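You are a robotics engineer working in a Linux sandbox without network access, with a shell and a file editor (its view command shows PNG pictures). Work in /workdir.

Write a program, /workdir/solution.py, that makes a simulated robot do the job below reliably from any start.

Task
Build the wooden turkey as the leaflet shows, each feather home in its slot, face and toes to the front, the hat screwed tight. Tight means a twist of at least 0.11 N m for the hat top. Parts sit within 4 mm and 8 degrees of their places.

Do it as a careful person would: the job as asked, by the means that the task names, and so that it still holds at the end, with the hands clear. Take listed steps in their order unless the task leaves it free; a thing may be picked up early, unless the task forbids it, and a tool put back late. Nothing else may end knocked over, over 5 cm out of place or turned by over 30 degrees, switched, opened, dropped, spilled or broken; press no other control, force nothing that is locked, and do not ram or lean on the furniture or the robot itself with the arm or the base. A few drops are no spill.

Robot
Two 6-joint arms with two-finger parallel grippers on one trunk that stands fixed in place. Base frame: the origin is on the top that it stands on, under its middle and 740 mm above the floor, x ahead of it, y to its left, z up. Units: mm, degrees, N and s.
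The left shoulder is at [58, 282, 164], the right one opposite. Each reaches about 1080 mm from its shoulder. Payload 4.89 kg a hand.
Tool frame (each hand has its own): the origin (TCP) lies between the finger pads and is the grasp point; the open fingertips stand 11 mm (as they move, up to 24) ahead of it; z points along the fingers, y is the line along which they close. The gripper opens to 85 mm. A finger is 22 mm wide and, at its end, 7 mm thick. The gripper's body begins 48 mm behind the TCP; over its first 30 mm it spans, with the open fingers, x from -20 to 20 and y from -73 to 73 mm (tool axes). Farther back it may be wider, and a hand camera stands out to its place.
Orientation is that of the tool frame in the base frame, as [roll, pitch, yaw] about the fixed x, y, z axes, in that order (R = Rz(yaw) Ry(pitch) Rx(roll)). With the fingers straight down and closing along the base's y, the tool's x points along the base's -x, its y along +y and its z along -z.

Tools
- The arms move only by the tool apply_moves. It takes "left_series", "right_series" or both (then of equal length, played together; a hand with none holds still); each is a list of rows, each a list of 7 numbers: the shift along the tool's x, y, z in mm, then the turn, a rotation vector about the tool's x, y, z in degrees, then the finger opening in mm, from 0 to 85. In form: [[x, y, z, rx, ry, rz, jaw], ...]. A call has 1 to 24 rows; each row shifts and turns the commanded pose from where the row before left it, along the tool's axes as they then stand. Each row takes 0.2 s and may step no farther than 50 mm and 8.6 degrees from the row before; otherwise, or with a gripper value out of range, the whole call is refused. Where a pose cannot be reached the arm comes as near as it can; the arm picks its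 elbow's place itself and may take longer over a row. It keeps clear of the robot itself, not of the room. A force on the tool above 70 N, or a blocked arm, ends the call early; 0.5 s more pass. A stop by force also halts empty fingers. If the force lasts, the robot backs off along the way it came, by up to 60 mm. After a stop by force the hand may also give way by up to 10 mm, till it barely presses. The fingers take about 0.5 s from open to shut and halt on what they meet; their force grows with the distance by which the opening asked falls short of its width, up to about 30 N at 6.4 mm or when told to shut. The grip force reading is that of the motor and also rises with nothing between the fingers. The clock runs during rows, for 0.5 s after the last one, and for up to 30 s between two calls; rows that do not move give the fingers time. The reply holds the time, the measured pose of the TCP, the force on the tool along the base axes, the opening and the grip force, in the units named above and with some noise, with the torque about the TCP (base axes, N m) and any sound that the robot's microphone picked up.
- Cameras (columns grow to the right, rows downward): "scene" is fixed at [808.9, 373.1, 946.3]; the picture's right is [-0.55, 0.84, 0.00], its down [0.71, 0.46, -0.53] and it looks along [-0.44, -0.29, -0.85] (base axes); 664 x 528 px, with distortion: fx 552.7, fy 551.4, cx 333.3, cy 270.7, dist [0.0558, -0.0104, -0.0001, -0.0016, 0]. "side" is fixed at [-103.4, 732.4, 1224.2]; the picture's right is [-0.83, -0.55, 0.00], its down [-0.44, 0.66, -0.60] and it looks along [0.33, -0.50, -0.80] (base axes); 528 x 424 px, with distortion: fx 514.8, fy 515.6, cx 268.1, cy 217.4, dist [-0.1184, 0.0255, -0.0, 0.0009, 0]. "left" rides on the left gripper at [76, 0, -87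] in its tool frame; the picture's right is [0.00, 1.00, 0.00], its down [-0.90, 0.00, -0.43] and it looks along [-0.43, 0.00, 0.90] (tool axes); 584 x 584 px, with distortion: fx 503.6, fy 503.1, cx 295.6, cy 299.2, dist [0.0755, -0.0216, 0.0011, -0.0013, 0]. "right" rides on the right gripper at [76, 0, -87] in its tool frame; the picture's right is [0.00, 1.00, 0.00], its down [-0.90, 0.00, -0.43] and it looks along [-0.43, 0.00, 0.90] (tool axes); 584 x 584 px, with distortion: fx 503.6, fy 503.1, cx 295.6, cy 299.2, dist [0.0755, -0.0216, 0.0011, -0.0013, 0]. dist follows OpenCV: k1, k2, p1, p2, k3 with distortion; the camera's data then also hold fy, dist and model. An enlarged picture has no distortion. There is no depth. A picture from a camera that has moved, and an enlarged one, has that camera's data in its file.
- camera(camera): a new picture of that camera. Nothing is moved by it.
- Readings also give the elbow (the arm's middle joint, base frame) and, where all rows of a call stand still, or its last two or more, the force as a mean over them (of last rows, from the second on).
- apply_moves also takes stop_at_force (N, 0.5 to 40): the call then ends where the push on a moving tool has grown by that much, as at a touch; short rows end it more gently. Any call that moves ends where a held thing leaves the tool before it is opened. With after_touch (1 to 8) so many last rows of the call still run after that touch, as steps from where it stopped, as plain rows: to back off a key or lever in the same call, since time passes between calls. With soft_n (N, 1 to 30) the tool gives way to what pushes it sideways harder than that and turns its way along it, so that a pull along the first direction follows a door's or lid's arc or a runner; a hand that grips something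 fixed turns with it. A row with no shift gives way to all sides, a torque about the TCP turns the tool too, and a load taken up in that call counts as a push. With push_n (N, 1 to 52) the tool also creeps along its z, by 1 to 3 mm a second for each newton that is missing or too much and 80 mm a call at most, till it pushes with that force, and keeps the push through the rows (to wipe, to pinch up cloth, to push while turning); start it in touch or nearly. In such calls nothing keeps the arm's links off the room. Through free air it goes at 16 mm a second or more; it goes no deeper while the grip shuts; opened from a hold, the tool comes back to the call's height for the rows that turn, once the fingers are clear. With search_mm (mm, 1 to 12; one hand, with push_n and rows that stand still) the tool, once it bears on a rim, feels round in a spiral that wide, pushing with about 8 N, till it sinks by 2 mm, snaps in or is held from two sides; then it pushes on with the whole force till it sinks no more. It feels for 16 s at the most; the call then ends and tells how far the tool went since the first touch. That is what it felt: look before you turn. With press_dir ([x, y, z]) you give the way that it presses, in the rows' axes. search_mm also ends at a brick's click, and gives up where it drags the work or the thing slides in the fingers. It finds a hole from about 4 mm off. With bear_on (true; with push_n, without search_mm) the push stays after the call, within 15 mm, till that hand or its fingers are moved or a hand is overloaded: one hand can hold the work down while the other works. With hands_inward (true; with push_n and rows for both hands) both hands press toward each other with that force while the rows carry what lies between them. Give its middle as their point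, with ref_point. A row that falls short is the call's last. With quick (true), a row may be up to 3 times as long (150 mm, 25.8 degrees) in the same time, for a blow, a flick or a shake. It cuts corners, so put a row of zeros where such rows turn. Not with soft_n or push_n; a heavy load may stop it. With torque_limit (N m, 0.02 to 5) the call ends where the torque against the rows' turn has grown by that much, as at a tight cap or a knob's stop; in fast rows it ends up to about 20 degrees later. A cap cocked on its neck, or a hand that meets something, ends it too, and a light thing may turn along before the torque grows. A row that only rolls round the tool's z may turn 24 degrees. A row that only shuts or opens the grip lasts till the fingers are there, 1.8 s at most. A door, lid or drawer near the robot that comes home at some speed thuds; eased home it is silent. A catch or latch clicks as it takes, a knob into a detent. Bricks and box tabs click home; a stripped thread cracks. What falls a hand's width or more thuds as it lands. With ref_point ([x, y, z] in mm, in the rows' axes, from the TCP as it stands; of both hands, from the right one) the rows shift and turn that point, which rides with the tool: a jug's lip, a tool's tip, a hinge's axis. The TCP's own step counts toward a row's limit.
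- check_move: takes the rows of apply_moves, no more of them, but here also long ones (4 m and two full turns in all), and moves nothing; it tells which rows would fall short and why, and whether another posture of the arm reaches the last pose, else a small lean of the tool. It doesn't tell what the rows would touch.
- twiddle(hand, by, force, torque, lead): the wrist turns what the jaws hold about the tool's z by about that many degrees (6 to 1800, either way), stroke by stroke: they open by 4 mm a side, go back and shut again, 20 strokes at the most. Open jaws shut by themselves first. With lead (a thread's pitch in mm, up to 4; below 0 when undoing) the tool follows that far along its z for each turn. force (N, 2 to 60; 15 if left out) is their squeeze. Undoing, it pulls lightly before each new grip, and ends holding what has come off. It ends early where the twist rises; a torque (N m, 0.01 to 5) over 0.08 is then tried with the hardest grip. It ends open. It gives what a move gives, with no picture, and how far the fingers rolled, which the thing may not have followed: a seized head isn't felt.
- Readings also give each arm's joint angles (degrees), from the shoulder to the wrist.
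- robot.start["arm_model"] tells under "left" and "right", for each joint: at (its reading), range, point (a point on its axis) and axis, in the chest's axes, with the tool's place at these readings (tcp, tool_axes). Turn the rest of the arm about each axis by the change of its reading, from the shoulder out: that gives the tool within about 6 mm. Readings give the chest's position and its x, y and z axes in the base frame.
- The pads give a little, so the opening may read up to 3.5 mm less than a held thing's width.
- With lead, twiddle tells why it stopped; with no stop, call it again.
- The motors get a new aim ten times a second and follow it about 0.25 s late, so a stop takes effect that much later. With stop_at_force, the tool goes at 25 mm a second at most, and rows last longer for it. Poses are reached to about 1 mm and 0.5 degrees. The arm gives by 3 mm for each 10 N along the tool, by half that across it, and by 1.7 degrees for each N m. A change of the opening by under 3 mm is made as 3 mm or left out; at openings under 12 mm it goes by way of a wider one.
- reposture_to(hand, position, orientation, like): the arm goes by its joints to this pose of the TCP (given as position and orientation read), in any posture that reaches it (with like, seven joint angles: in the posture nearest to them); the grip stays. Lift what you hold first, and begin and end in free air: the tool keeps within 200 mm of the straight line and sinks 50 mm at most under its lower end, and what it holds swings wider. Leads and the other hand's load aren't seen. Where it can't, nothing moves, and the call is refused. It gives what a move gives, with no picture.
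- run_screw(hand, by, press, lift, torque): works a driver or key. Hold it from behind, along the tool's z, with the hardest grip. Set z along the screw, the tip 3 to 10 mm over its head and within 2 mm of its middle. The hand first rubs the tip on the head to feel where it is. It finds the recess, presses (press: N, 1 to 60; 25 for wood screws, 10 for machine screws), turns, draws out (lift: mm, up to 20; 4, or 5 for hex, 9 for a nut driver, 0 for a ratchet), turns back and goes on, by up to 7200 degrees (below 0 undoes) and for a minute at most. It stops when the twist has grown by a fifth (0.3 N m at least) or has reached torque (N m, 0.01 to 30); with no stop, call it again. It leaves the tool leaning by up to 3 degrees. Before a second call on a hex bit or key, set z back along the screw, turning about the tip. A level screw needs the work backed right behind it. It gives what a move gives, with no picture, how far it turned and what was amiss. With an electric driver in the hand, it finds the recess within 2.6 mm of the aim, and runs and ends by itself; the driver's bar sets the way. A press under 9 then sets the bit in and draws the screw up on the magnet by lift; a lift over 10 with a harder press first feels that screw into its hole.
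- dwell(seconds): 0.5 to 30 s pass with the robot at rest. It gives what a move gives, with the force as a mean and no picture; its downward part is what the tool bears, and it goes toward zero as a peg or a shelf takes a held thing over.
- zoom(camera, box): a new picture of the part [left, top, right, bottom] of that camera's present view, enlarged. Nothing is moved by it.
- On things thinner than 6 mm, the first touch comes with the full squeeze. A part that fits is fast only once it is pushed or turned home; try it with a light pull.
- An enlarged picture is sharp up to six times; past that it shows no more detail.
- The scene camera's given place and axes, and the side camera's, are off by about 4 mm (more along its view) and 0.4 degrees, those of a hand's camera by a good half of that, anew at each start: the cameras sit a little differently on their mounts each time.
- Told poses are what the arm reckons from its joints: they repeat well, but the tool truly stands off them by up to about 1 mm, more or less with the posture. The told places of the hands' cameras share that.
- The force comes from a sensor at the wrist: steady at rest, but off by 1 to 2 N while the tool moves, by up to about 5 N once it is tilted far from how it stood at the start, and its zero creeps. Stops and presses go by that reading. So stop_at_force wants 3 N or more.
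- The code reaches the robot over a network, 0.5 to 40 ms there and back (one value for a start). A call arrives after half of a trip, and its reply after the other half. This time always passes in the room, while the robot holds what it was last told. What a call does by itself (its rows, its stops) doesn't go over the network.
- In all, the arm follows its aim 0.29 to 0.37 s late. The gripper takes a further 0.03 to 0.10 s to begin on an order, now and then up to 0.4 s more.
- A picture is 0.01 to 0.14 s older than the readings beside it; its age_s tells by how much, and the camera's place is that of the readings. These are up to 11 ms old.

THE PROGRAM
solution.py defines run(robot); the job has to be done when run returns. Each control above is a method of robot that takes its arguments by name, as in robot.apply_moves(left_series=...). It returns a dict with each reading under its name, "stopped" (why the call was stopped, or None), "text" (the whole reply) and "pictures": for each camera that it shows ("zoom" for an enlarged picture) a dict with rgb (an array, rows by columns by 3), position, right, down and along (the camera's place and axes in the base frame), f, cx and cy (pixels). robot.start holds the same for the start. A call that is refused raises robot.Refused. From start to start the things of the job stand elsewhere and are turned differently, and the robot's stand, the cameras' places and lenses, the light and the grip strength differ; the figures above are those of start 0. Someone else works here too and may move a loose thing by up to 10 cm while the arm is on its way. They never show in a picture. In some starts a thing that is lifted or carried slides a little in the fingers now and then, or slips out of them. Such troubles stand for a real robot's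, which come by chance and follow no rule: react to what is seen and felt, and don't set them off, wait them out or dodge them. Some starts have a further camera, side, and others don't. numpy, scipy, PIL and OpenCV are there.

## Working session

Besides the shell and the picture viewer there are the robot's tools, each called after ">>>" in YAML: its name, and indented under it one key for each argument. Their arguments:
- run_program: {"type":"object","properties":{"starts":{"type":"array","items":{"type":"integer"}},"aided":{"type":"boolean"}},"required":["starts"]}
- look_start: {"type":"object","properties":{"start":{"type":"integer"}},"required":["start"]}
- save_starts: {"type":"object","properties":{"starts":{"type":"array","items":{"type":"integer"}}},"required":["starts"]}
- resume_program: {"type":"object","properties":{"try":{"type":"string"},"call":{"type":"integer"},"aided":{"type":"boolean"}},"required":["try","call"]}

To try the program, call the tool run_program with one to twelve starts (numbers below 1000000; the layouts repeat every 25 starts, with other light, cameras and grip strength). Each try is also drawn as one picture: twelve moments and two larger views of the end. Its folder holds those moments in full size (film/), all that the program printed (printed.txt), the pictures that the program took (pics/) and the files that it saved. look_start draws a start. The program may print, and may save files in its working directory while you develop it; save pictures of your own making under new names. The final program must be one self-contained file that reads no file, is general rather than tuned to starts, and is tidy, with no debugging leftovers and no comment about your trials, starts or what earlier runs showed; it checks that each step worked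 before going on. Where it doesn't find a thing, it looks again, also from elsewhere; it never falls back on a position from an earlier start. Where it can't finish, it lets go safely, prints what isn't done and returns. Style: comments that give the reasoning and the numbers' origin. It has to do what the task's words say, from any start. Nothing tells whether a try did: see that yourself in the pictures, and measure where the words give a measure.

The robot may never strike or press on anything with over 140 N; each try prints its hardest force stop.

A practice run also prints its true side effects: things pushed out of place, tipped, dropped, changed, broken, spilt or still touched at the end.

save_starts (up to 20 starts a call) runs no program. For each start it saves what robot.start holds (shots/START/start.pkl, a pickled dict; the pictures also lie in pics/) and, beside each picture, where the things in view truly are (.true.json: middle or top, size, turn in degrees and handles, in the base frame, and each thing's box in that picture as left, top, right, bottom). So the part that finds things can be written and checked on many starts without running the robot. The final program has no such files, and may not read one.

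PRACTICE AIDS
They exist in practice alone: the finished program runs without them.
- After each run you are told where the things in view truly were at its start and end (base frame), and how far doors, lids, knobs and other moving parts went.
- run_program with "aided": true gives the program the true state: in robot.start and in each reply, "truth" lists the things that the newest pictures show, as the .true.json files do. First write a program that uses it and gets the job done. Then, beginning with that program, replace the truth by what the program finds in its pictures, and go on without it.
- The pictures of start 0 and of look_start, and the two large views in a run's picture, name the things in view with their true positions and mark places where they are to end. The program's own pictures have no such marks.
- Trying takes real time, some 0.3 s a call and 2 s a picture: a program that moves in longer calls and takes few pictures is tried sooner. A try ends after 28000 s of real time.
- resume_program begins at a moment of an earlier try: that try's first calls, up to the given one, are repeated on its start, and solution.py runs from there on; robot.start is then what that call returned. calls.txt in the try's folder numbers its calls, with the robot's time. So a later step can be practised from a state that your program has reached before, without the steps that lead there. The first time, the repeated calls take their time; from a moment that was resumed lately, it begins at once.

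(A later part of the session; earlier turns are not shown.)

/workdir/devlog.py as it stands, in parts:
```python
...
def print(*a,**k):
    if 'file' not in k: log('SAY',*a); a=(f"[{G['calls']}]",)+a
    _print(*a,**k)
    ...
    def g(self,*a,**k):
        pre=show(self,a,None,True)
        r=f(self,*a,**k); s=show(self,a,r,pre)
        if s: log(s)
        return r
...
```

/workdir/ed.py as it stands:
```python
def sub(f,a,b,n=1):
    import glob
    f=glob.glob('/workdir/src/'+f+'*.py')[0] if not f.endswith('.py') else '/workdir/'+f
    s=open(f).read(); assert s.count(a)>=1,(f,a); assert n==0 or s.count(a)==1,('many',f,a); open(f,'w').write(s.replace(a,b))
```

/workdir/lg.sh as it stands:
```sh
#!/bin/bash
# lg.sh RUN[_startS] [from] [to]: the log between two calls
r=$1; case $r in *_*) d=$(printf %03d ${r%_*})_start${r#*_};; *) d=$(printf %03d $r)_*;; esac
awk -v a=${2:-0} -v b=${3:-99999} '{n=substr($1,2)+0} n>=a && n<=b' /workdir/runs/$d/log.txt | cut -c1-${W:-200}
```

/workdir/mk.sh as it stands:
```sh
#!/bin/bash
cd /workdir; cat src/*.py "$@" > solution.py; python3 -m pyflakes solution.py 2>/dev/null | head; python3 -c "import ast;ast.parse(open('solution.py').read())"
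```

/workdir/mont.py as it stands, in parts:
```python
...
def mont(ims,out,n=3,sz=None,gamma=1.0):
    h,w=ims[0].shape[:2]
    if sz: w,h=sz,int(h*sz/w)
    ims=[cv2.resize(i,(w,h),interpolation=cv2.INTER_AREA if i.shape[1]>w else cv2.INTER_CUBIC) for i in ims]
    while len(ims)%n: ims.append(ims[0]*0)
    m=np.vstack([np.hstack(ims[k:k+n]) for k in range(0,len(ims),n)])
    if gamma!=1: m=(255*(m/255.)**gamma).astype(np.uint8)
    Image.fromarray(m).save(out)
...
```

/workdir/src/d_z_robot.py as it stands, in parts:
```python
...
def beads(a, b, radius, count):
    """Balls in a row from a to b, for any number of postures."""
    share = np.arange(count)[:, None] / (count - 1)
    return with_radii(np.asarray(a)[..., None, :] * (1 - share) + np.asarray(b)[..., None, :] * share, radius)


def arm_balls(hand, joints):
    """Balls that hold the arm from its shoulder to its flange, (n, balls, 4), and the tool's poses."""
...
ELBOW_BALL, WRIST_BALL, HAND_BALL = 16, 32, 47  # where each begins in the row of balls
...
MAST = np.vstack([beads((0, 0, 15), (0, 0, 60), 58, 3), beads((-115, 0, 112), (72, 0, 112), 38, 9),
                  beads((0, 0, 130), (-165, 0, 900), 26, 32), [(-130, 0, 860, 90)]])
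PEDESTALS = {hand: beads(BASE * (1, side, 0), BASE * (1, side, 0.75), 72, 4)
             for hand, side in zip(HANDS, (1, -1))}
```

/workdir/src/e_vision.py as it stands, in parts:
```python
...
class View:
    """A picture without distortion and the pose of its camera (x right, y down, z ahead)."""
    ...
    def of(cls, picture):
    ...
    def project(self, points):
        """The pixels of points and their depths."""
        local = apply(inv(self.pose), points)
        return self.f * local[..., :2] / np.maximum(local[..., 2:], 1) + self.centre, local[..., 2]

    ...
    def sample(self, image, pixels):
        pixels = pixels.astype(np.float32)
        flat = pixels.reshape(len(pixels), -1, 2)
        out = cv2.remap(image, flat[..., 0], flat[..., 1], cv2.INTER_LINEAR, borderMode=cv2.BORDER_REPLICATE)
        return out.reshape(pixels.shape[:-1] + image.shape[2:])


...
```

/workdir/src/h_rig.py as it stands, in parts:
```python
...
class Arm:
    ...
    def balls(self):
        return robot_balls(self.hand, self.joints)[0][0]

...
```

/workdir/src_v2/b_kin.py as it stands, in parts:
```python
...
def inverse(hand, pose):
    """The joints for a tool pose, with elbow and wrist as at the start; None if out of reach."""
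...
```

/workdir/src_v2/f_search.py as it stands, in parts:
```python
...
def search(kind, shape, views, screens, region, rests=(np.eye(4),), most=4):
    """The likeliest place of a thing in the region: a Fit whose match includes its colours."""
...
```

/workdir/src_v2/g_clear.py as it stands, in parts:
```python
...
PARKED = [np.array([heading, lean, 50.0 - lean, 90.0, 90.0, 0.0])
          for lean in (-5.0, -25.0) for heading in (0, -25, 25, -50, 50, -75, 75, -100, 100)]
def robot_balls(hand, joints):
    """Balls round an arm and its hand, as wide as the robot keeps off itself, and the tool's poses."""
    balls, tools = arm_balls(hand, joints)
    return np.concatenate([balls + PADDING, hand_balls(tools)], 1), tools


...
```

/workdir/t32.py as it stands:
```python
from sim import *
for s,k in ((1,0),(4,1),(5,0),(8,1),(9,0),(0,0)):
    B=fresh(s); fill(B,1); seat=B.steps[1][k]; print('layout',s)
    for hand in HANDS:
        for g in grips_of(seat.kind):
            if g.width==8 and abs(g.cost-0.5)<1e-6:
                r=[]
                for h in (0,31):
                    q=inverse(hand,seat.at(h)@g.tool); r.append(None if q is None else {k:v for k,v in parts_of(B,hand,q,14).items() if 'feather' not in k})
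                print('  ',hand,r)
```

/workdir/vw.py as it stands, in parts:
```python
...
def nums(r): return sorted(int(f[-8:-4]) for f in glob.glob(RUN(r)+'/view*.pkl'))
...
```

```bash
cd /workdir && ./mk.sh devlog.py; cat > t35.py <<'E'
from sim import *
import re
out=L('v/probes.pkl'); data=L('runs/026_start0/probe.pkl'); R={}
for i,((k,a,line,own),t) in enumerate(zip(out,data)):
    m=re.search(r'short: row (\d+)',t); row=int(m.group(1)) if m else None
    why=re.search(r'\(row \d+: ([^;]*)',t)
    if row is None: R.setdefault(k,[]).append((-45,None)); continue
    if row<=8: continue
    j=row-9; o=own[j]
    if o is None: continue
    q=inverse('right',line[j]); balls=robot_balls('right',q[None])[0][0]
    other_=MAST if k=='mast' else balls[:ELBOW_BALL]
    mine=np.arange(len(balls)) if k=='mast' else np.arange(WRIST_BALL+5,len(balls))
    D=np.linalg.norm(balls[mine,None,:3]-other_[:,:3],axis=2)-balls[mine,None,3]-other_[:,3]
    b,c=np.unravel_index(D.argmin(),D.shape)
    R.setdefault(k,[]).append((round(o[k]),(int(mine[b]),int(c),why.group(1)[14:34])))
for k,v in R.items():
    print(k); g={}
    for s,x in v: g.setdefault(x and (x[0],x[1] if k!='mast' else ('foot' if x[1]<3 else 'clamp' if x[1]<12 else 'pole'),x[2]),[]).append(s)
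    for x in sorted(g,key=str): print('  ',x,sorted(g[x]))
E
python3 t35.py | cut -c1-170
```

```text
mast
   (16, 'pole', "meet the robot's bod") [-36, -36, -35, -35, -33, -33, -33, -32, -32, -30, -29, -29, -29, -28, -24, -24, -20]
   (16, 'pole', 'meet the other arm') [-37, -29, -28, -14, -13, -12]
   (36, 'pole', "meet the robot's bod") [-31, -28]
   (37, 'pole', "meet the robot's bod") [-33, -33, -32, -30]
   (38, 'pole', "meet the robot's bod") [-28, -28]
   (39, 'pole', "meet the robot's bod") [-28]
   (40, 'pole', "meet the robot's bod") [-28]
   (42, 'pole', "meet the robot's bod") [-24, -24, -24, -20]
   None [-45, -45, -45, -45, -45, -45, -45, -45, -45, -45, -45, -45, -45, -45, -45, -45, -45, -45, -45, -45, -45, -45, -45, -45, -45, -45, -45, -45, -45, -45, -45, -45, -
upper
   (47, 4, "meet the robot's bod") [-34, -29, -21, -17, -12, -8, -8]
   (48, 3, "meet the robot's bod") [-20]
   (48, 4, "meet the robot's bod") [-33, -33, -33, -32, -32, -32, -32, -29, -29, -29, -29, -29, -28, -21, -20, -12, -12]
   (49, 4, "meet the robot's bod") [-36, -33, -32, -32, -32, -32, -32, -31, -31, -29, -29, -29, -29, -28, -28, -25, -24, -21]
   (50, 4, "meet the robot's bod") [-32, -28]
   (51, 4, "meet the robot's bod") [-25]
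   (52, 4, "meet the robot's bod") [-28, -28, -28, -28, -28, -24]
   (53, 4, "meet the robot's bod") [-25, -24, -20, -20, -20, -20, -16, -16, -8]
fore
   (37, 13, 'meet the other arm') [23]
   (37, 6, "meet the robot's bod") [7]
   (37, 7, "meet the robot's bod") [7]
   None [-45]
```

```bash
cd /workdir && cat > t36.py <<'E'
from sim import *
import re
out=L('v/probes.pkl'); data=L('runs/026_start0/probe.pkl')
im=np.full((700,1300,3),255,np.uint8); S=1.6
A=lambda p:(int(350+p[0]*S),int(690-p[2]*S+150)); Bp=lambda p:(int(950+p[1]*S),int(690-p[2]*S+150))
for b in MAST:
    cv2.circle(im,A(b),int(b[3]*S),(200,200,200),1); cv2.circle(im,Bp(b),int(b[3]*S),(200,200,200),1)
rows=[]
for (k,a,line,own),t in zip(out,data):
    if k!='mast': continue
    m=re.search(r'short: row (\d+)',t); row=int(m.group(1)) if m else None
    if row and (row<=8 or 'other arm' in t): continue
    j=row-9 if row else max(i for i,o in enumerate(own) if o)
    if own[j] is None: continue
    balls=arm_balls('right',inverse('right',line[j])[None])[0][0]
    D=np.linalg.norm(balls[:,None,:3]-MAST[:,:3],axis=2)-balls[:,None,3]-MAST[:,3]
    b,c=np.unravel_index(D.argmin(),D.shape); rows.append((bool(row),int(b),round(D.min()),balls[b,:3].round().astype(int).tolist()))
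    for f in (A,Bp): cv2.circle(im,f(balls[b]),4,(0,0,255) if row else (0,160,0),-1)
cv2.imwrite('v/a.png',im)
g={}
for f,b,d,p in rows: g.setdefault((f,b),[]).append(d)
for k in sorted(g): print(k,sorted(g[k]))
E
python3 t36.py | cut -c1-170
```

```text
(False, 16) [-10, -9, 70, 80]
(False, 36) [41, 63]
(False, 37) [43, 71]
(False, 40) [31]
(False, 42) [38]
(False, 45) [34]
(False, 46) [14, 31, 32, 33, 34, 35, 35, 40, 46, 54, 60, 62, 63, 65, 66, 67, 69, 70, 70, 71, 71, 72, 72, 72, 75, 75, 77, 77, 78, 78, 78, 78, 79, 79, 80, 80, 81]
(True, 16) [-11, -11, -10, -10, -8, -8, -8, -7, -7, -5, -4, -4, -4, -3, 1, 1, 5]
(True, 36) [-31, -28]
(True, 37) [-33, -33, -32, -30]
(True, 38) [-28, -28]
(True, 39) [-28]
(True, 40) [-28]
(True, 42) [-24, -24, -24, -20]
```

View /workdir/v/a.png

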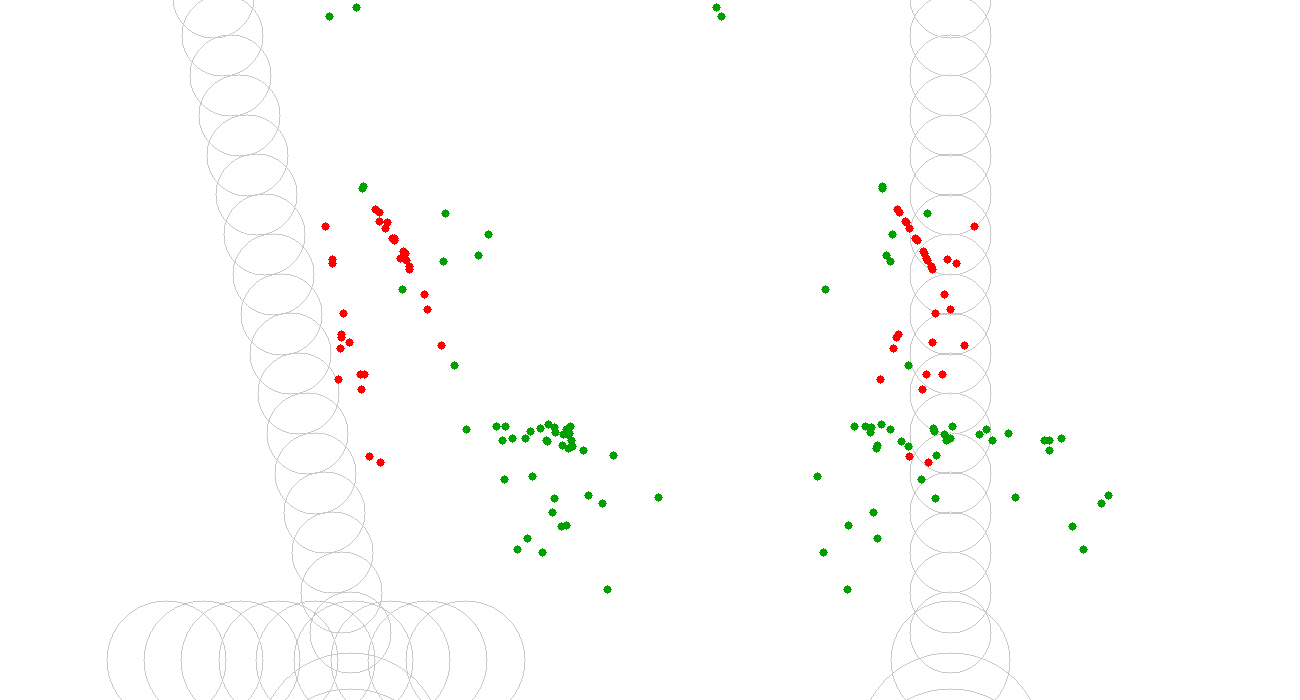

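```bash
cd /workdir && cat > t37.py <<'E'
from sim import *
ims=[]
for s,c in ((0,'scene'),(0,'side')):
    st=L(f'shots/{s}/start.pkl'); v=View.of(st['pictures'][c]); ims.append(v)
for n in nums('25_5')[:10]:
    v=LV('25_5',n); px,d=v.project(np.array([[0,0,150.]]))
    if np.all((px>60)&(px<520)): ims.append(v)
out=[]
for v in ims[:4]:
    c=v.project(np.array([[-20,0,230. if v in ims[:2] else 120]]))[0][0]; r=int(v.f*260/v.project(np.array([[0,0,200.]]))[1][0]); S=600/(2*r)
    M=np.array([[S,0,300-S*c[0]],[0,S,300-S*c[1]]]); im=cv2.warpAffine((255*(v.rgb/255.)**.6).astype(np.uint8),M,(600,600),flags=cv2.INTER_CUBIC)
    for b in MAST[np.r_[0:3,3:12:2,12:45:4]]:
        p,d=v.project(b[None,:3]); p=M@np.r_[p[0],1]; cv2.circle(im,(int(p[0]),int(p[1])),int(S*v.f*b[3]/max(d[0],50)),(0,255,0),1)
    out.append(im)
mont(out,'v/a.png',2,None,1.0)
E
python3 t37.py
```

```text
(no output)
```

View /workdir/v/a.png

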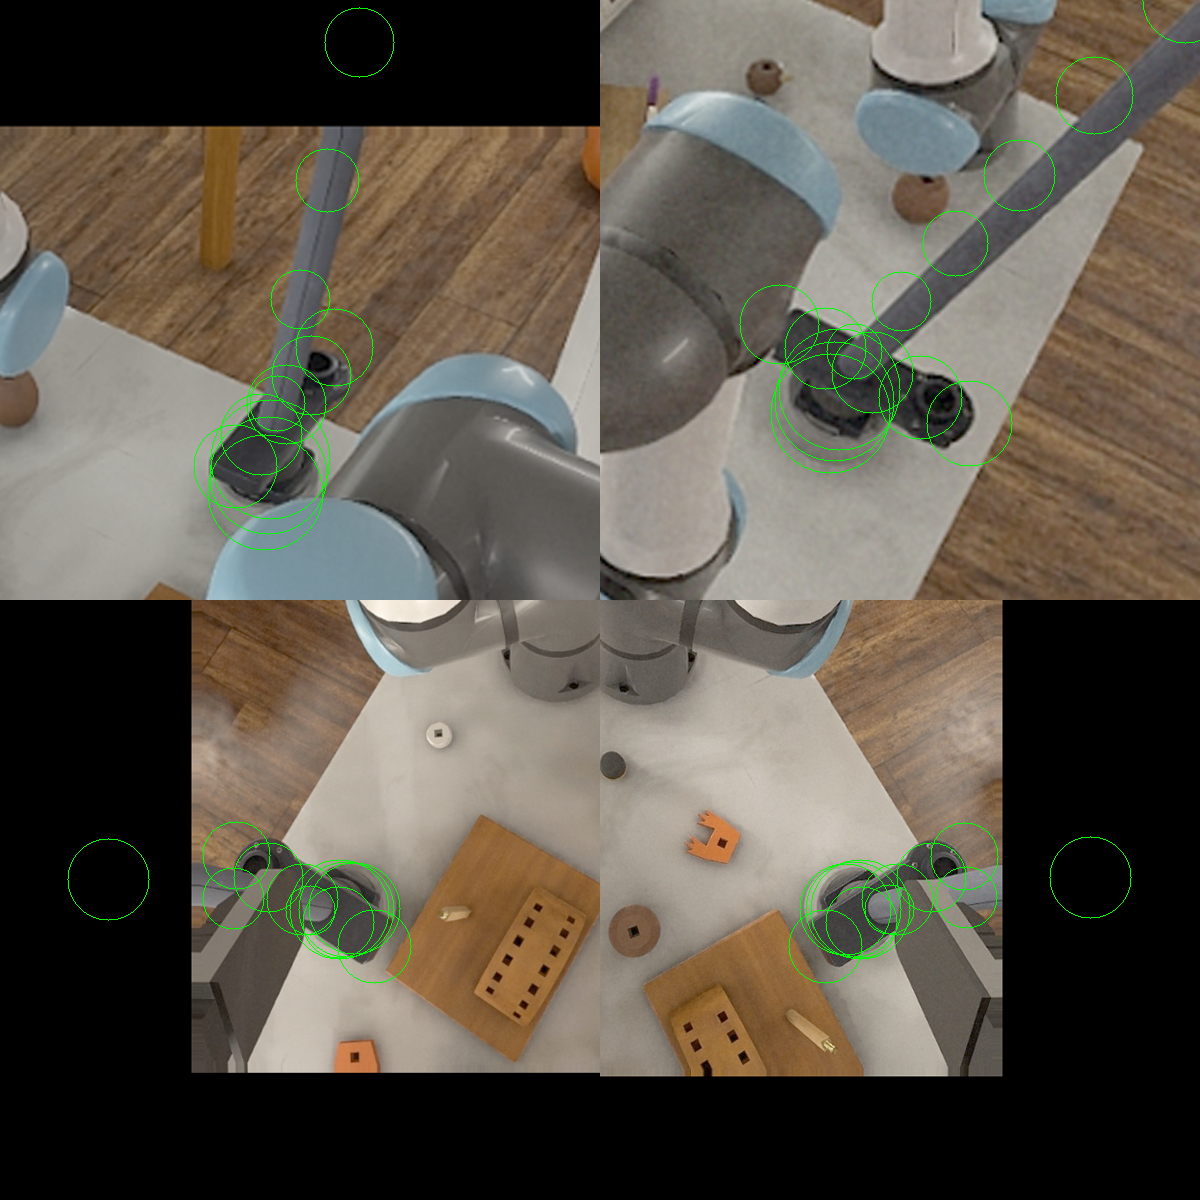

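```bash
cd /workdir && cat > t38.py <<'E'
from sim import *
# rectify onto the plane y=0, and onto z=130 from above
out=[]
for s in range(13):
    st=L(f'shots/{s}/start.pkl')
    if 'side' in st['pictures'] and len(out)<2: out.append(View.of(st['pictures']['side']))
out.append(View.of(L('shots/0/start.pkl')['pictures']['scene']))
ims=[]
for v in out:
    xs,zs=np.meshgrid(np.arange(-250,110.),np.arange(720,0.,-1)); P=np.dstack([xs,0*xs,zs])
    im=v.sample(v.rgb,v.project(P)[0]); im=np.ascontiguousarray((255*(im/255.)**.6).astype(np.uint8))
    for x in range(-250,110,50): cv2.line(im,(x+250,0),(x+250,720),(0,255,0) if x else (255,0,0),1)
    for z in range(0,720,100): cv2.line(im,(0,720-z),(360,720-z),(0,255,0),1)
    ims.append(im)
col=[]
for n in nums('25_5')[:10]:
    v=LV('25_5',n); px,d=v.project(np.array([[0,0,150.]]))
    if np.all((px>60)&(px<520)):
        xs,ys=np.meshgrid(np.arange(-60,120.,.5),np.arange(90,-90.,-.5)); P=np.dstack([xs,ys,0*xs+130])
        im=v.sample(v.rgb,v.project(P)[0]); im=np.ascontiguousarray((255*(im/255.)**.6).astype(np.uint8))
        for x in range(-50,120,25): cv2.line(im,(2*x+120,0),(2*x+120,360),(0,255,0) if x else (255,0,0),1)
        for y in range(-75,90,25): cv2.line(im,(0,180-2*y),(360,180-2*y),(0,255,0) if y else (255,0,0),1)
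        col.append(im)
cv2.imwrite('v/a.png',np.hstack(ims+[np.vstack(col[:2])])[...,::-1])
E
python3 t38.py
```

```text
(no output)
```

View /workdir/v/a.png

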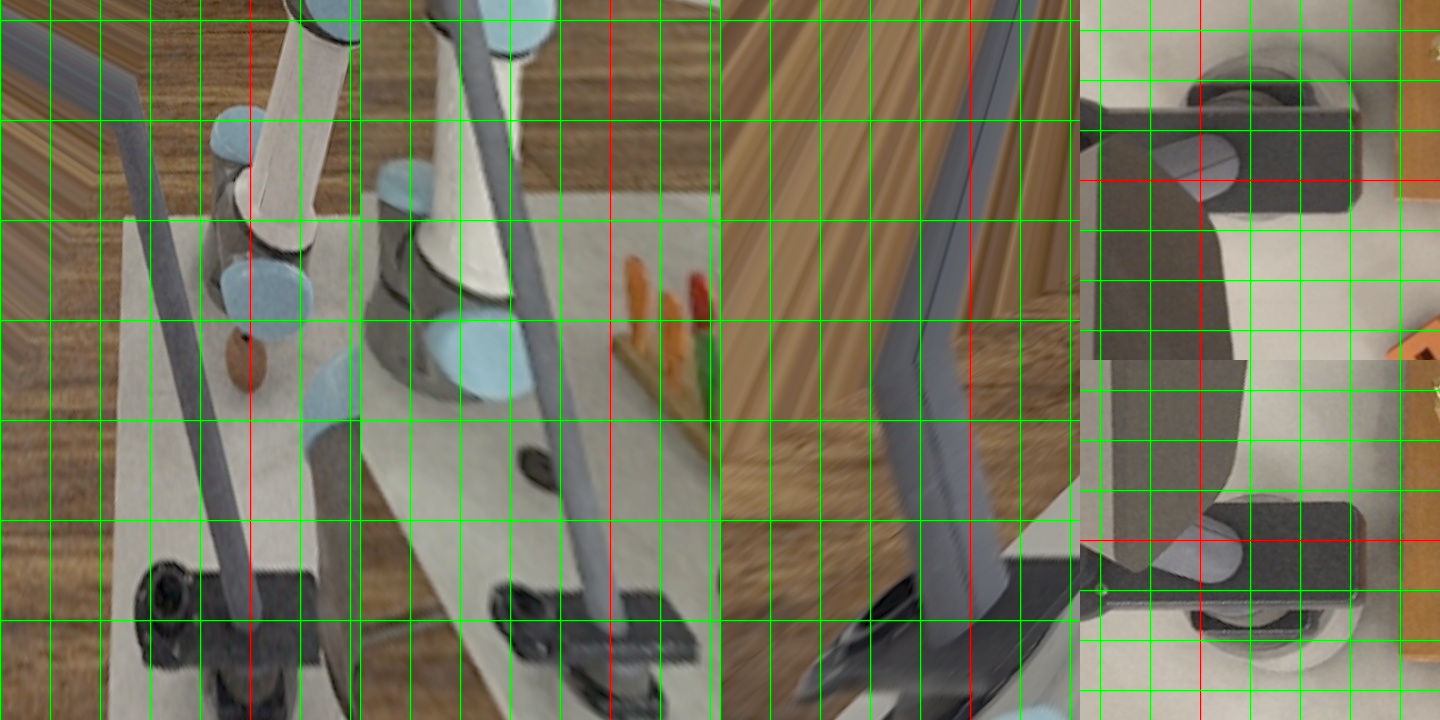

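```bash
cd /workdir && python3 - <<'E'
from ed import sub
sub('d_z','''MAST = np.vstack([beads((0, 0, 15), (0, 0, 60), 58, 3), beads((-115, 0, 112), (72, 0, 112), 38, 9),
                  beads((0, 0, 130), (-165, 0, 900), 26, 32), [(-130, 0, 860, 90)]])''',
'''MAST = np.vstack([beads((0, 0, 10), (0, 0, 55), 52, 3), beads((-90, 0, 95), (48, 0, 95), 34, 9),
                  beads((-5, 0, 105), (-205, 0, 900), 19, 40), [(-150, 0, 880, 100)]])''')
E
cat > t39.py <<'E'
from sim import *
import re
cases=[]
for idle,qs,t in L('runs/015_start0/probe.pkl'): cases.append((idle,list(qs),t))
for (k,a,line,own),t in zip(L('v/probes.pkl'),L('runs/026_start0/probe.pkl')): cases.append((PARKED[2],[inverse('right',p) for p in a+line],t))
def gaps(idle,q):
    b=robot_balls('right',q[None])[0][0]; I=robot_balls('left',idle)[0][0]; o={}
    for name,mine,theirs in (('mast',range(len(b)),MAST),('other',range(len(b)),np.vstack([I,PEDESTALS['left']])),('ped',range(WRIST_BALL-5,len(b)),PEDESTALS['right']),('upper',range(WRIST_BALL+5,len(b)),b[:ELBOW_BALL]),('fore',range(HAND_BALL,len(b)),b[ELBOW_BALL:WRIST_BALL])):
        mine=np.array(mine); D=np.linalg.norm(b[mine,None,:3]-theirs[:,:3],axis=2)-b[mine,None,3]-theirs[:,3]
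        i,j=np.unravel_index(D.argmin(),D.shape); o[name]=(round(D.min()),int(mine[i]),int(j))
    return o
bad={}; ok={}
for idle,qs,t in cases:
    m=re.search(r'short: row (\d+)',t); row=int(m.group(1)) if m else None
    if row and qs[row-1] is not None and 'would meet' in t:
        o=gaps(idle,qs[row-1]); k=min(o,key=o.get); bad.setdefault(k,[]).append(o[k])
for k,v in bad.items(): print(k,len(v),sorted(v,reverse=True)[:14],'median',np.median([x[0] for x in v]))
E
python3 t39.py | cut -c1-330
```

```text
other 338 [(34, 42, 51), (9, 29, 50), (8, 42, 16), (5, 42, 16), (5, 42, 13), (4, 50, 4), (4, 42, 1), (4, 42, 1), (3, 49, 0), (3, 42, 52), (1, 50, 4), (0, 42, 1), (-2, 53, 1), (-2, 47, 4)] median -27.0
mast 109 [(1, 45, 18), (1, 42, 33), (1, 16, 22), (0, 47, 23), (0, 42, 39), (0, 16, 22), (-2, 42, 20), (-2, 38, 24), (-3, 42, 22), (-3, 42, 22), (-3, 16, 26), (-3, 16, 24), (-4, 42, 21), (-4, 40, 20)] median -14.0
upper 96 [(24, 47, 4), (23, 37, 6), (20, 37, 6), (14, 49, 3), (7, 49, 3), (0, 50, 1), (0, 48, 3), (-2, 49, 4), (-5, 49, 4), (-7, 50, 3), (-7, 50, 3), (-8, 53, 4), (-8, 52, 3), (-8, 50, 4)] median -25.0
ped 1 [(-10, 50, 1)] median -10.0
fore 1 [(7, 47, 15)] median 7.0
```

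```bash
cd /workdir && python3 - <<'E'
from ed import sub
sub('d_z','SELF_MARGIN = 8.0','SELF_MARGIN = 5.0')
E
python3 t32.py | cut -c1-200 | uniq; python3 - <<'E'
import sys; sys.argv=['x']
from sim import *
import cv2
# the far side of the table in layout 1
st=L('shots/1/start.pkl'); ims=[np.asarray(st['pictures'][k]['rgb']) for k in ('scene','side') if k in st['pictures']]
for n in glob.glob('runs/009_start1/pics/*.png')[:0]: pass
mont(ims,'v/a.png',2,None,1.0)
E
ls runs/009_start1 runs/009_start1/pics | head -40
```

```text
layout 1
   left [{'chairs[104, 16, -109]': -61, 'arm:chairs': -56}, {'chairs[104, 16, -109]': -82, 'arm:chairs': -58}]
   left [{'chairs[-59, -18, -129]': -43, 'arm:chairs': -56}, {'chairs[-59, -8, -121]': -58, 'arm:chairs': -58}]
   right [None, None]
layout 4
   left [{}, {}]
   right [None, {}]
layout 5
   left [{'upper': -54, 'ahead': 3}, None]
   right [{}, {}]
layout 8
   left [{'mast': -53}, {'mast': -57}]
   right [{}, {}]
layout 9
   left [{}, {'upper': -9}]
   right [{}, {}]
layout 0
   left [{}, {'upper': -11}]
   right [{}, {}]
runs/009_start1:
calls.txt
film
film.png
left0.pkl
left1.pkl
left2.pkl
left3.pkl
left4.pkl
pics
printed.txt
right0.pkl
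right1.pkl
right2.pkl
right3.pkl
right4.pkl
solution.py

runs/009_start1/pics:
000_left.json
000_left.png
000_right.json
000_right.png
000_scene.json
000_scene.png
000_side.json
000_side.png
003_left.json
003_left.png
004_right.json
004_right.png
007_left.json
007_left.png
008_right.json
008_right.png
010_left.json
010_left.png
011_right.json
011_right.png
013_left.json
```

View /workdir/runs/009_start1/film.png

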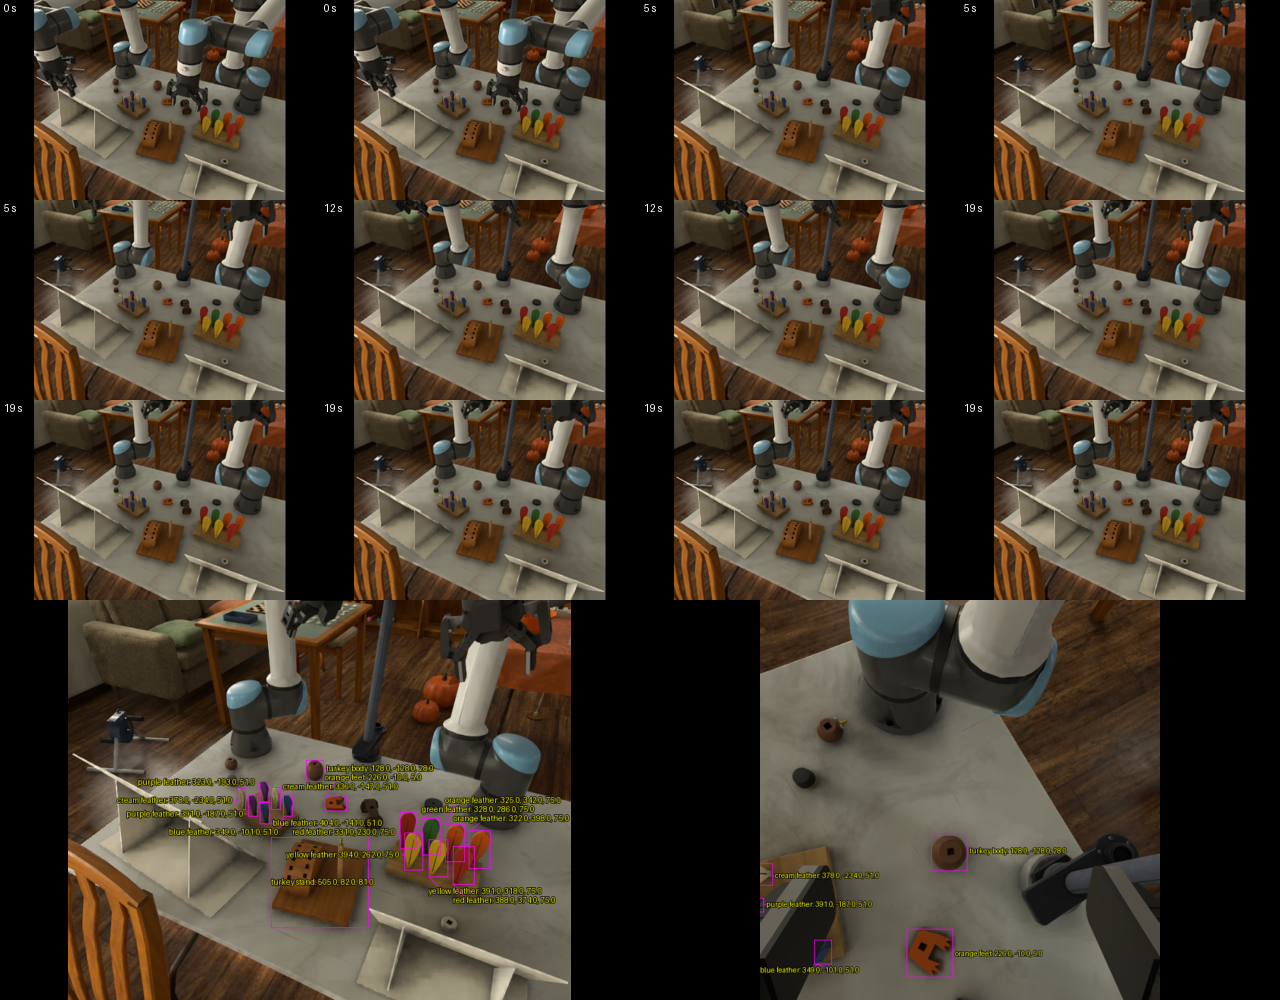

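```bash
cd /workdir && cat > t40.py <<'E'
from sim import *
ims=[]
for r in ('9_1','9_2','9_4','9_6','9_9','9_12'):
    f=RUN(r)+'/film'; fs=sorted(glob.glob(f+'/*')); im=cv2.imread(fs[6])[...,::-1]; ims.append(im)
print(fs,im.shape)
mont(ims,'v/a.png',3,440,1.0)
E
python3 t40.py | cut -c1-300
```

```text
['/workdir/runs/009_start12/film/00_0s.png', '/workdir/runs/009_start12/film/01_0s.png', '/workdir/runs/009_start12/film/02_6s.png', '/workdir/runs/009_start12/film/03_6s.png', '/workdir/runs/009_start12/film/04_6s.png', '/workdir/runs/009_start12/film/05_13s.png', '/workdir/runs/009_start12/film/06
```

View /workdir/v/a.png

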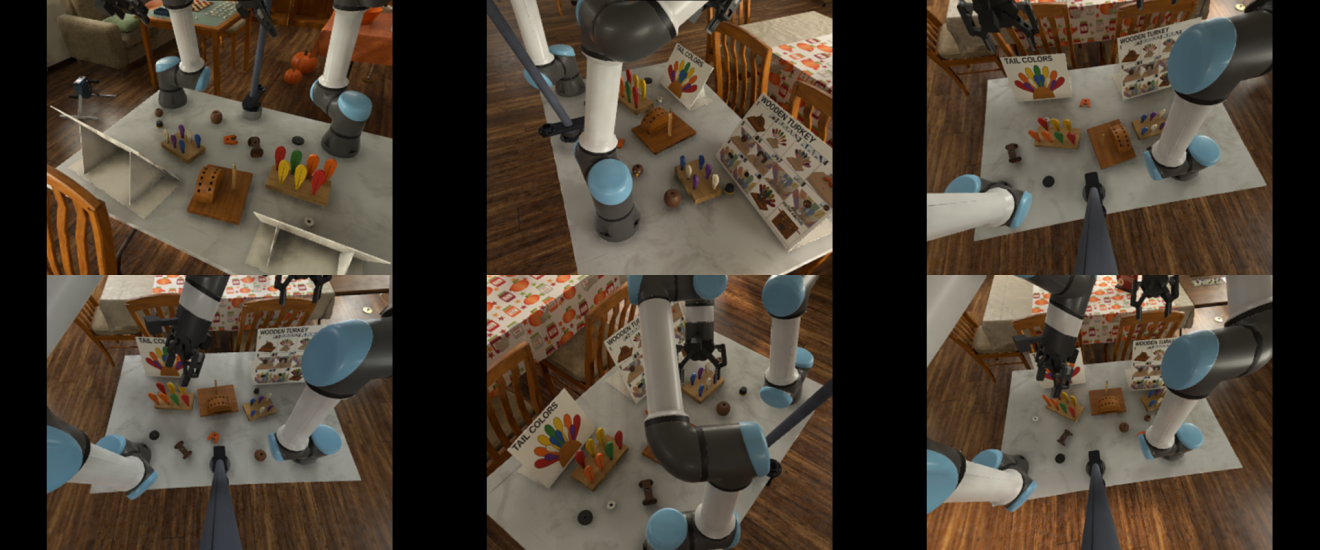

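```bash
cd /workdir && cat > t41.py <<'E'
from sim import *
# plane sweep: where do two fixed cameras agree on chair-coloured wood?
ims=[]
for s in (2,4,6,9,12,1):
    st=L(f'shots/{s}/start.pkl'); V=[View.of(p) for p in st['pictures'].values()]
    print(s,[(k,np.round(p['position']).tolist()) for k,p in st['pictures'].items()])
    for k in ('left','right'): ims.append(np.asarray(st['pictures'][k]['rgb']))
mont(ims,'v/a.png',4,330,1.0)
E
python3 t41.py | cut -c1-200
```

```text
2 [('scene', [-7.0, -931.0, 818.0]), ('right', [578.0, -281.0, 388.0]), ('left', [396.0, 4.0, 386.0]), ('side', [790.0, 383.0, 858.0])]
4 [('scene', [-102.0, -10.0, 839.0]), ('right', [94.0, -788.0, 392.0]), ('left', [308.0, -44.0, 443.0]), ('side', [957.0, -366.0, 966.0])]
6 [('scene', [-101.0, -3.0, 839.0]), ('right', [578.0, -281.0, 361.0]), ('left', [507.0, 168.0, 391.0]), ('side', [612.0, 1084.0, 849.0])]
9 [('scene', [-134.0, 700.0, 1271.0]), ('right', [431.0, -240.0, 405.0]), ('left', [426.0, 246.0, 379.0]), ('side', [46.0, -832.0, 1190.0])]
12 [('scene', [-98.0, -9.0, 842.0]), ('right', [227.0, -775.0, 454.0]), ('left', [306.0, -61.0, 412.0]), ('side', [1249.0, -517.0, 1109.0])]
1 [('scene', [1053.0, 362.0, 772.0]), ('right', [578.0, -282.0, 378.0]), ('left', [449.0, 193.0, 376.0]), ('side', [-919.0, -1284.0, 1506.0])]
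```

View /workdir/v/a.png

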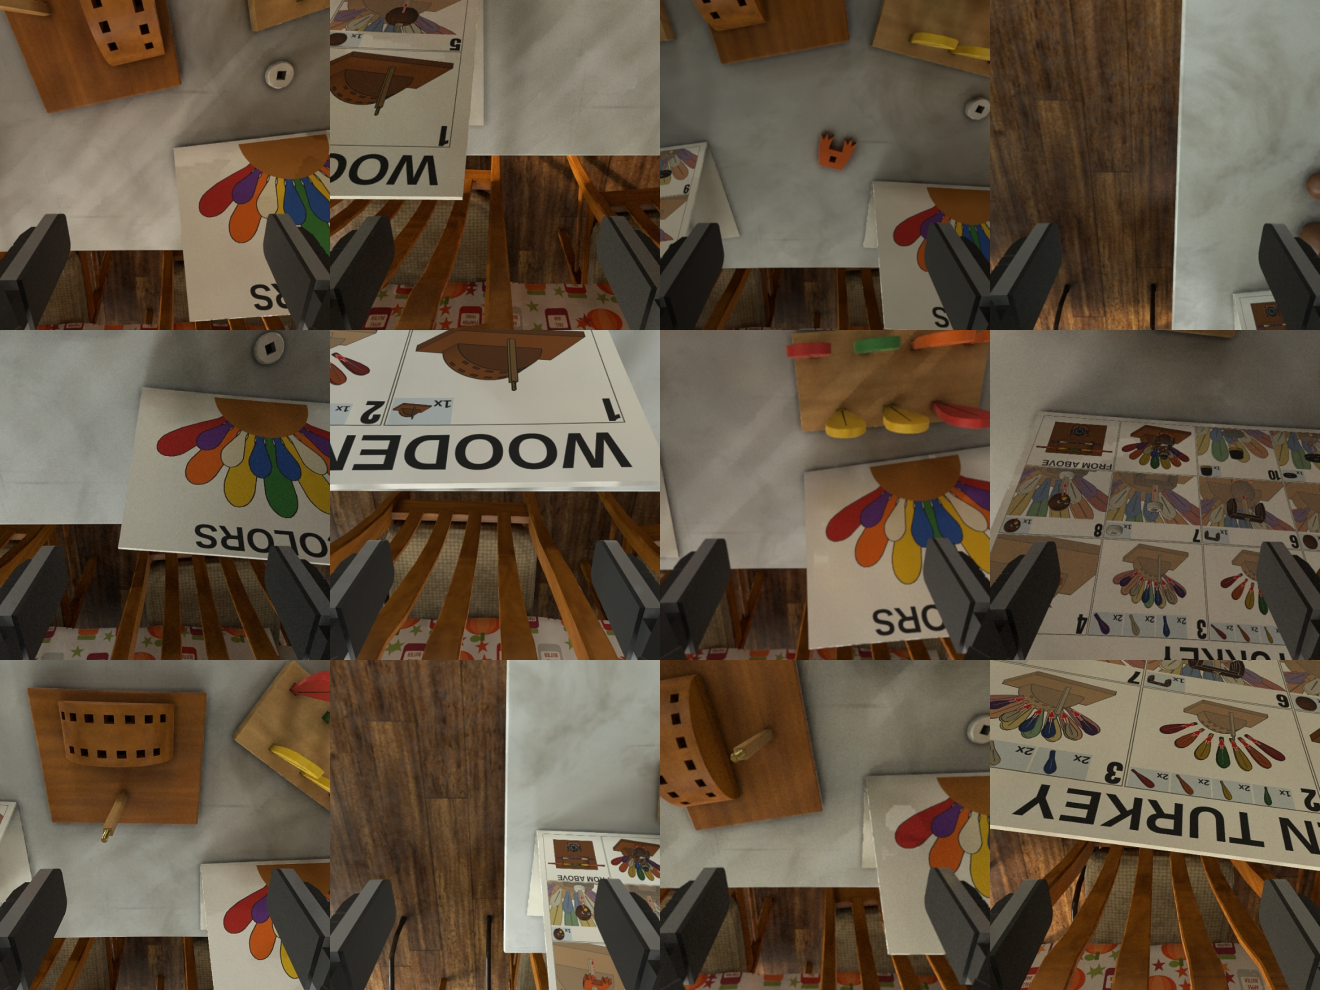

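```bash
cd /workdir && cat > t42.py <<'E'
from sim import *
st=L('shots/9/start.pkl'); V=[View.of(st['pictures'][k]) for k in ('scene','side')]
rows=[]
for x in (740,790,840):
    ys,zs=np.meshgrid(np.arange(650,-650.,-2),np.arange(400,-100.,-2)); P=np.dstack([0*ys+x,ys,zs]); r=[]
    for v in V:
        im=v.sample(v.rgb,v.project(P)[0]); im=np.ascontiguousarray((255*(im/255.)**.6).astype(np.uint8))
        for y in range(-600,650,200): cv2.line(im,((650-y)//2,0),((650-y)//2,250),(0,255,0) if y else (0,0,255),1)
        for z in range(0,400,100): cv2.line(im,(0,(400-z)//2),(650,(400-z)//2),(0,255,0) if z else (0,0,255),1)
        r.append(im)
    rows.append(np.hstack(r))
cv2.imwrite('v/a.png',np.vstack(rows)[...,::-1])
E
python3 t42.py
```

```text
(no output)
```

View /workdir/v/a.png

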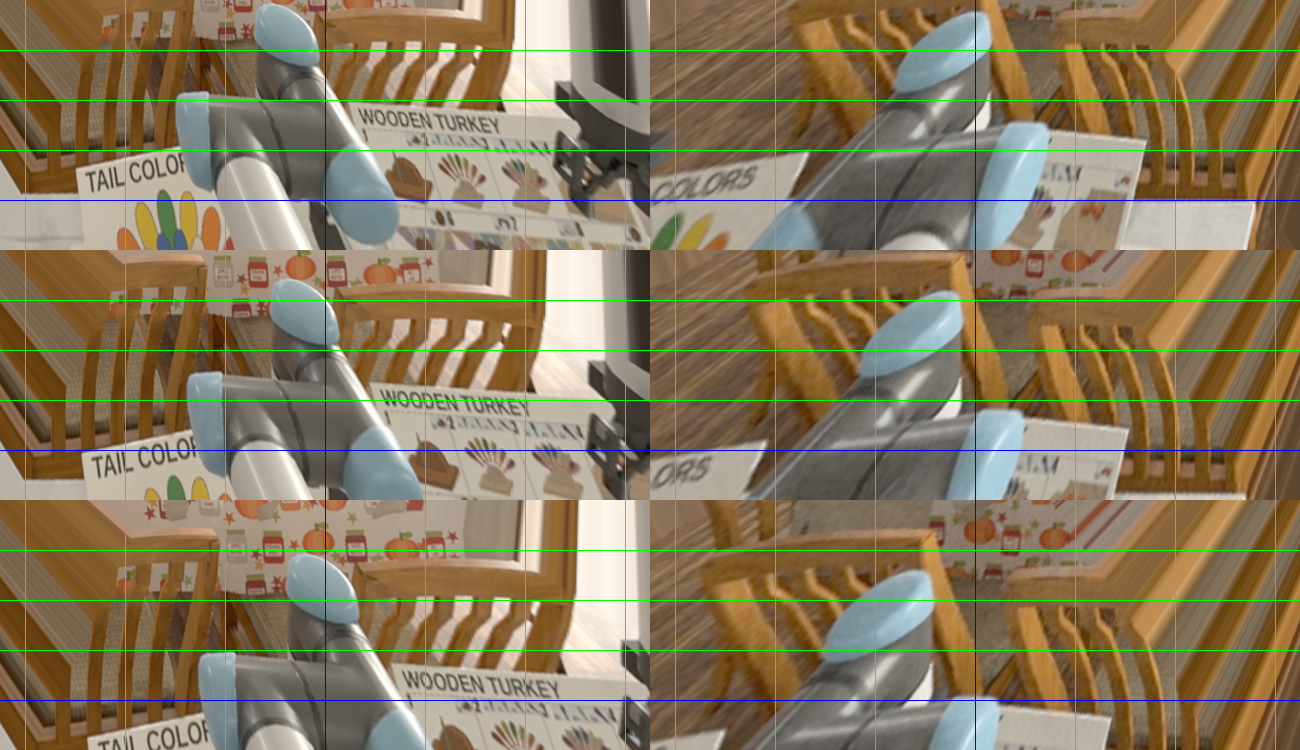

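```bash
cd /workdir && cat > t43.py <<'E'
from sim import *
ims=[]
for s in range(13):
    st=L(f'shots/{s}/start.pkl'); V=[View.of(st['pictures'][k]) for k in ('scene','side') if k in st['pictures']]
    ys,xs=np.meshgrid(np.arange(650,-650.,-3),np.arange(1050,620.,-3)); P=np.dstack([xs,ys,0*xs+255])
    v=max(V,key=lambda v: np.all((v.project(P)[0]>0)&(v.project(P)[0]<v.size),-1).mean())
    px=v.project(P)[0]; im=v.sample(v.rgb,px)*np.all((px>0)&(px<v.size),-1)[...,None]; im=np.ascontiguousarray((255*(im/255.)**.6).astype(np.uint8))
    for x in (700,800,900): cv2.line(im,(0,(1050-x)//3),(434,(1050-x)//3),(0,255,0) if x!=800 else (0,0,255),1)
    cv2.line(im,(217,0),(217,144),(0,0,255),1); cv2.putText(im,str(s),(4,20),0,.7,(255,0,0),2); ims.append(im)
ims+= [ims[0]*0]*2
cv2.imwrite('v/a.png',np.vstack([np.hstack(ims[i:i+3]) for i in range(0,15,3)])[...,::-1])
E
python3 t43.py
```

```text
(no output)
```

View /workdir/v/a.png

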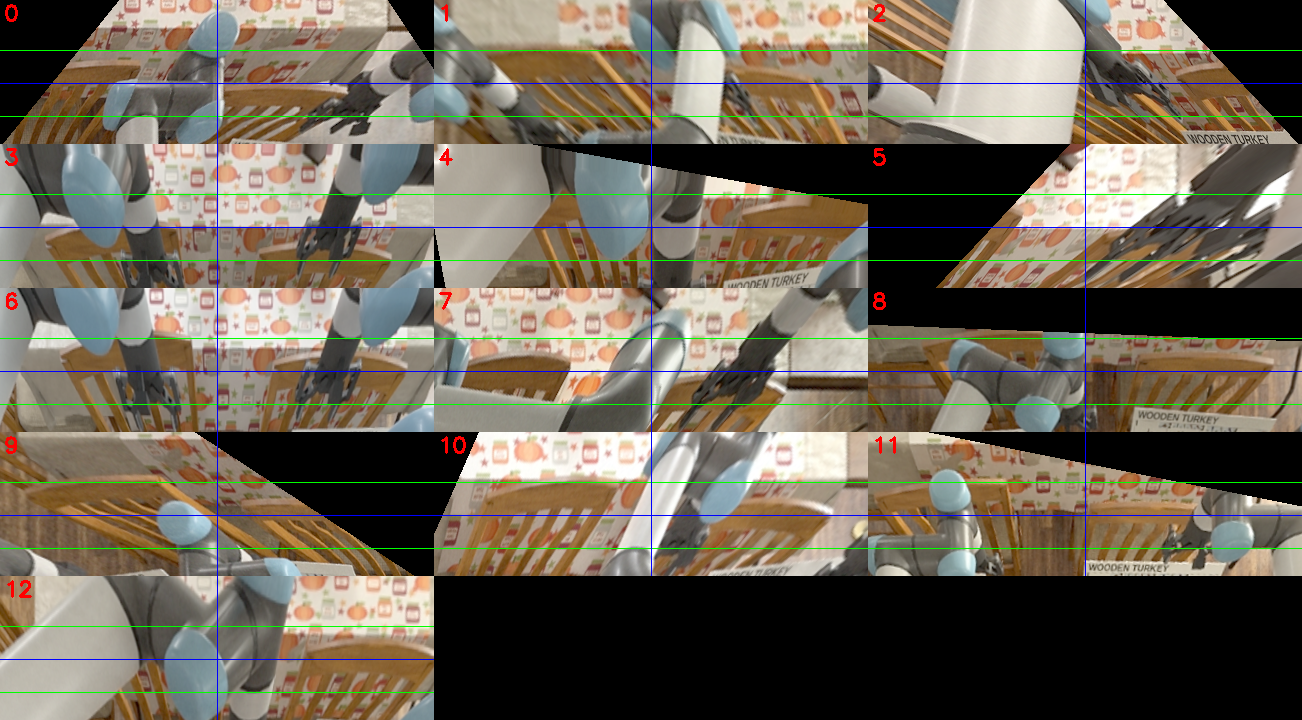

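```bash
cd /workdir && ./lg.sh 25_10 298 400 | grep -v "sight other\|search stand" | uniq -f2 | cut -c1-150 | head -90
```

```text
[300 401s]   follow stand True 0.48 n284 s0.37 [-0.9  1.1 -0.3]
[300 401s]   in seat feet 0.28 n565 [ 0.1 -1.8 -0.1  5.2  1.1  0.1]
[300 401s]   looked: missing False (250,-29,136;-90)
[300 401s] PICK feet right (250,-29,136;-90) for feet grip cost 0.0 w 56.5 open 76 cpu 46
[302 406s]   follow stand True 0.66 n286 s0.48 [ 1.7 -1.3  0.3]
[304 408s]   follow stand True 0.70 n214 s0.51 [-0.6  0.2  0. ]
[305 410s]   feel short 1.0 F [-0.1  0.3  0.5]
[306 412s]   jaw 0 -> 33.1 twist before 0.02
[307 414s]   jaw 76 -> 76.0 twist before -0.02
[307 414s] SAY Trying again: the fingers missed the feet.
[308 416s] LOOK FOR feet
[312 420s]   follow stand False 0.21 n277 s0.14 [0. 0. 0.]
[312 420s]  search feet 0.23 (189,57,0;90) views 2
[315 428s]  search feet 0.18 (203,-123,0;136) views 4
[318 433s]  search feet 0.16 (194,-119,-1;93) views 6
[321 440s]  search feet 0.17 (194,-116,-0;94) views 8
[341 472s]  search feet 0.20 (188,55,1;90) views 10
[344 478s]  search feet 0.19 (189,55,1;90) views 12
[347 487s]  search feet 0.20 (189,55,1;89) views 14
[351 501s]  search feet 0.18 (189,55,2;88) views 16
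[351 501s]   looked: missing True (249,-31,136;-90)
[351 501s] SAY Trying again: there is no way yet to mount the feet.
[351 501s] LOOK FOR feet
[354 513s]   follow stand True 0.33 n280 s0.21 [-3.1  0.2  1.9]
[354 513s]   in seat feet 0.06 n583 [ 0.3 -0.1  1.2  0.   2.2  1.3]
[354 513s]  search feet 0.21 (189,62,-0;79) views 2
[358 523s]  search feet 0.21 (141,53,0;-110) views 4
[361 530s]  search feet 0.20 (194,-117,2;93) views 6
[364 536s]  search feet 0.18 (193,-115,0;96) views 8
[385 570s]  search feet 0.17 (191,-117,1;97) views 10
[388 575s]  search feet 0.18 (192,-117,1;100) views 12
[391 583s]  search feet 0.15 (192,-117,0;102) views 14
[395 597s]  search feet 0.17 (193,-117,-0;100) views 16
[395 597s]   looked: missing True (249,-29,136;-88)
[395 597s] SAY Trying again: there is no way yet to mount the feet.
[395 597s] LOOK FOR feet
[398 608s]   follow stand True 0.47 n277 s0.29 [  1.7 -26.9  -1.1]
[398 608s]   in seat feet 0.03 n542 [ 0.9 -0.4 -2.6 -1.2 -1.2 -3.1]
[398 608s]  search feet 0.45 (-12,76,0;-28) views 2
[398 608s]   looked: missing False (-12,76,0;-28)
[398 608s] SAY Trying again: there is no way yet to mount the feet.
[400 646s] SAY Not done: feet, body, wings, collar, head, brim, hat.
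```

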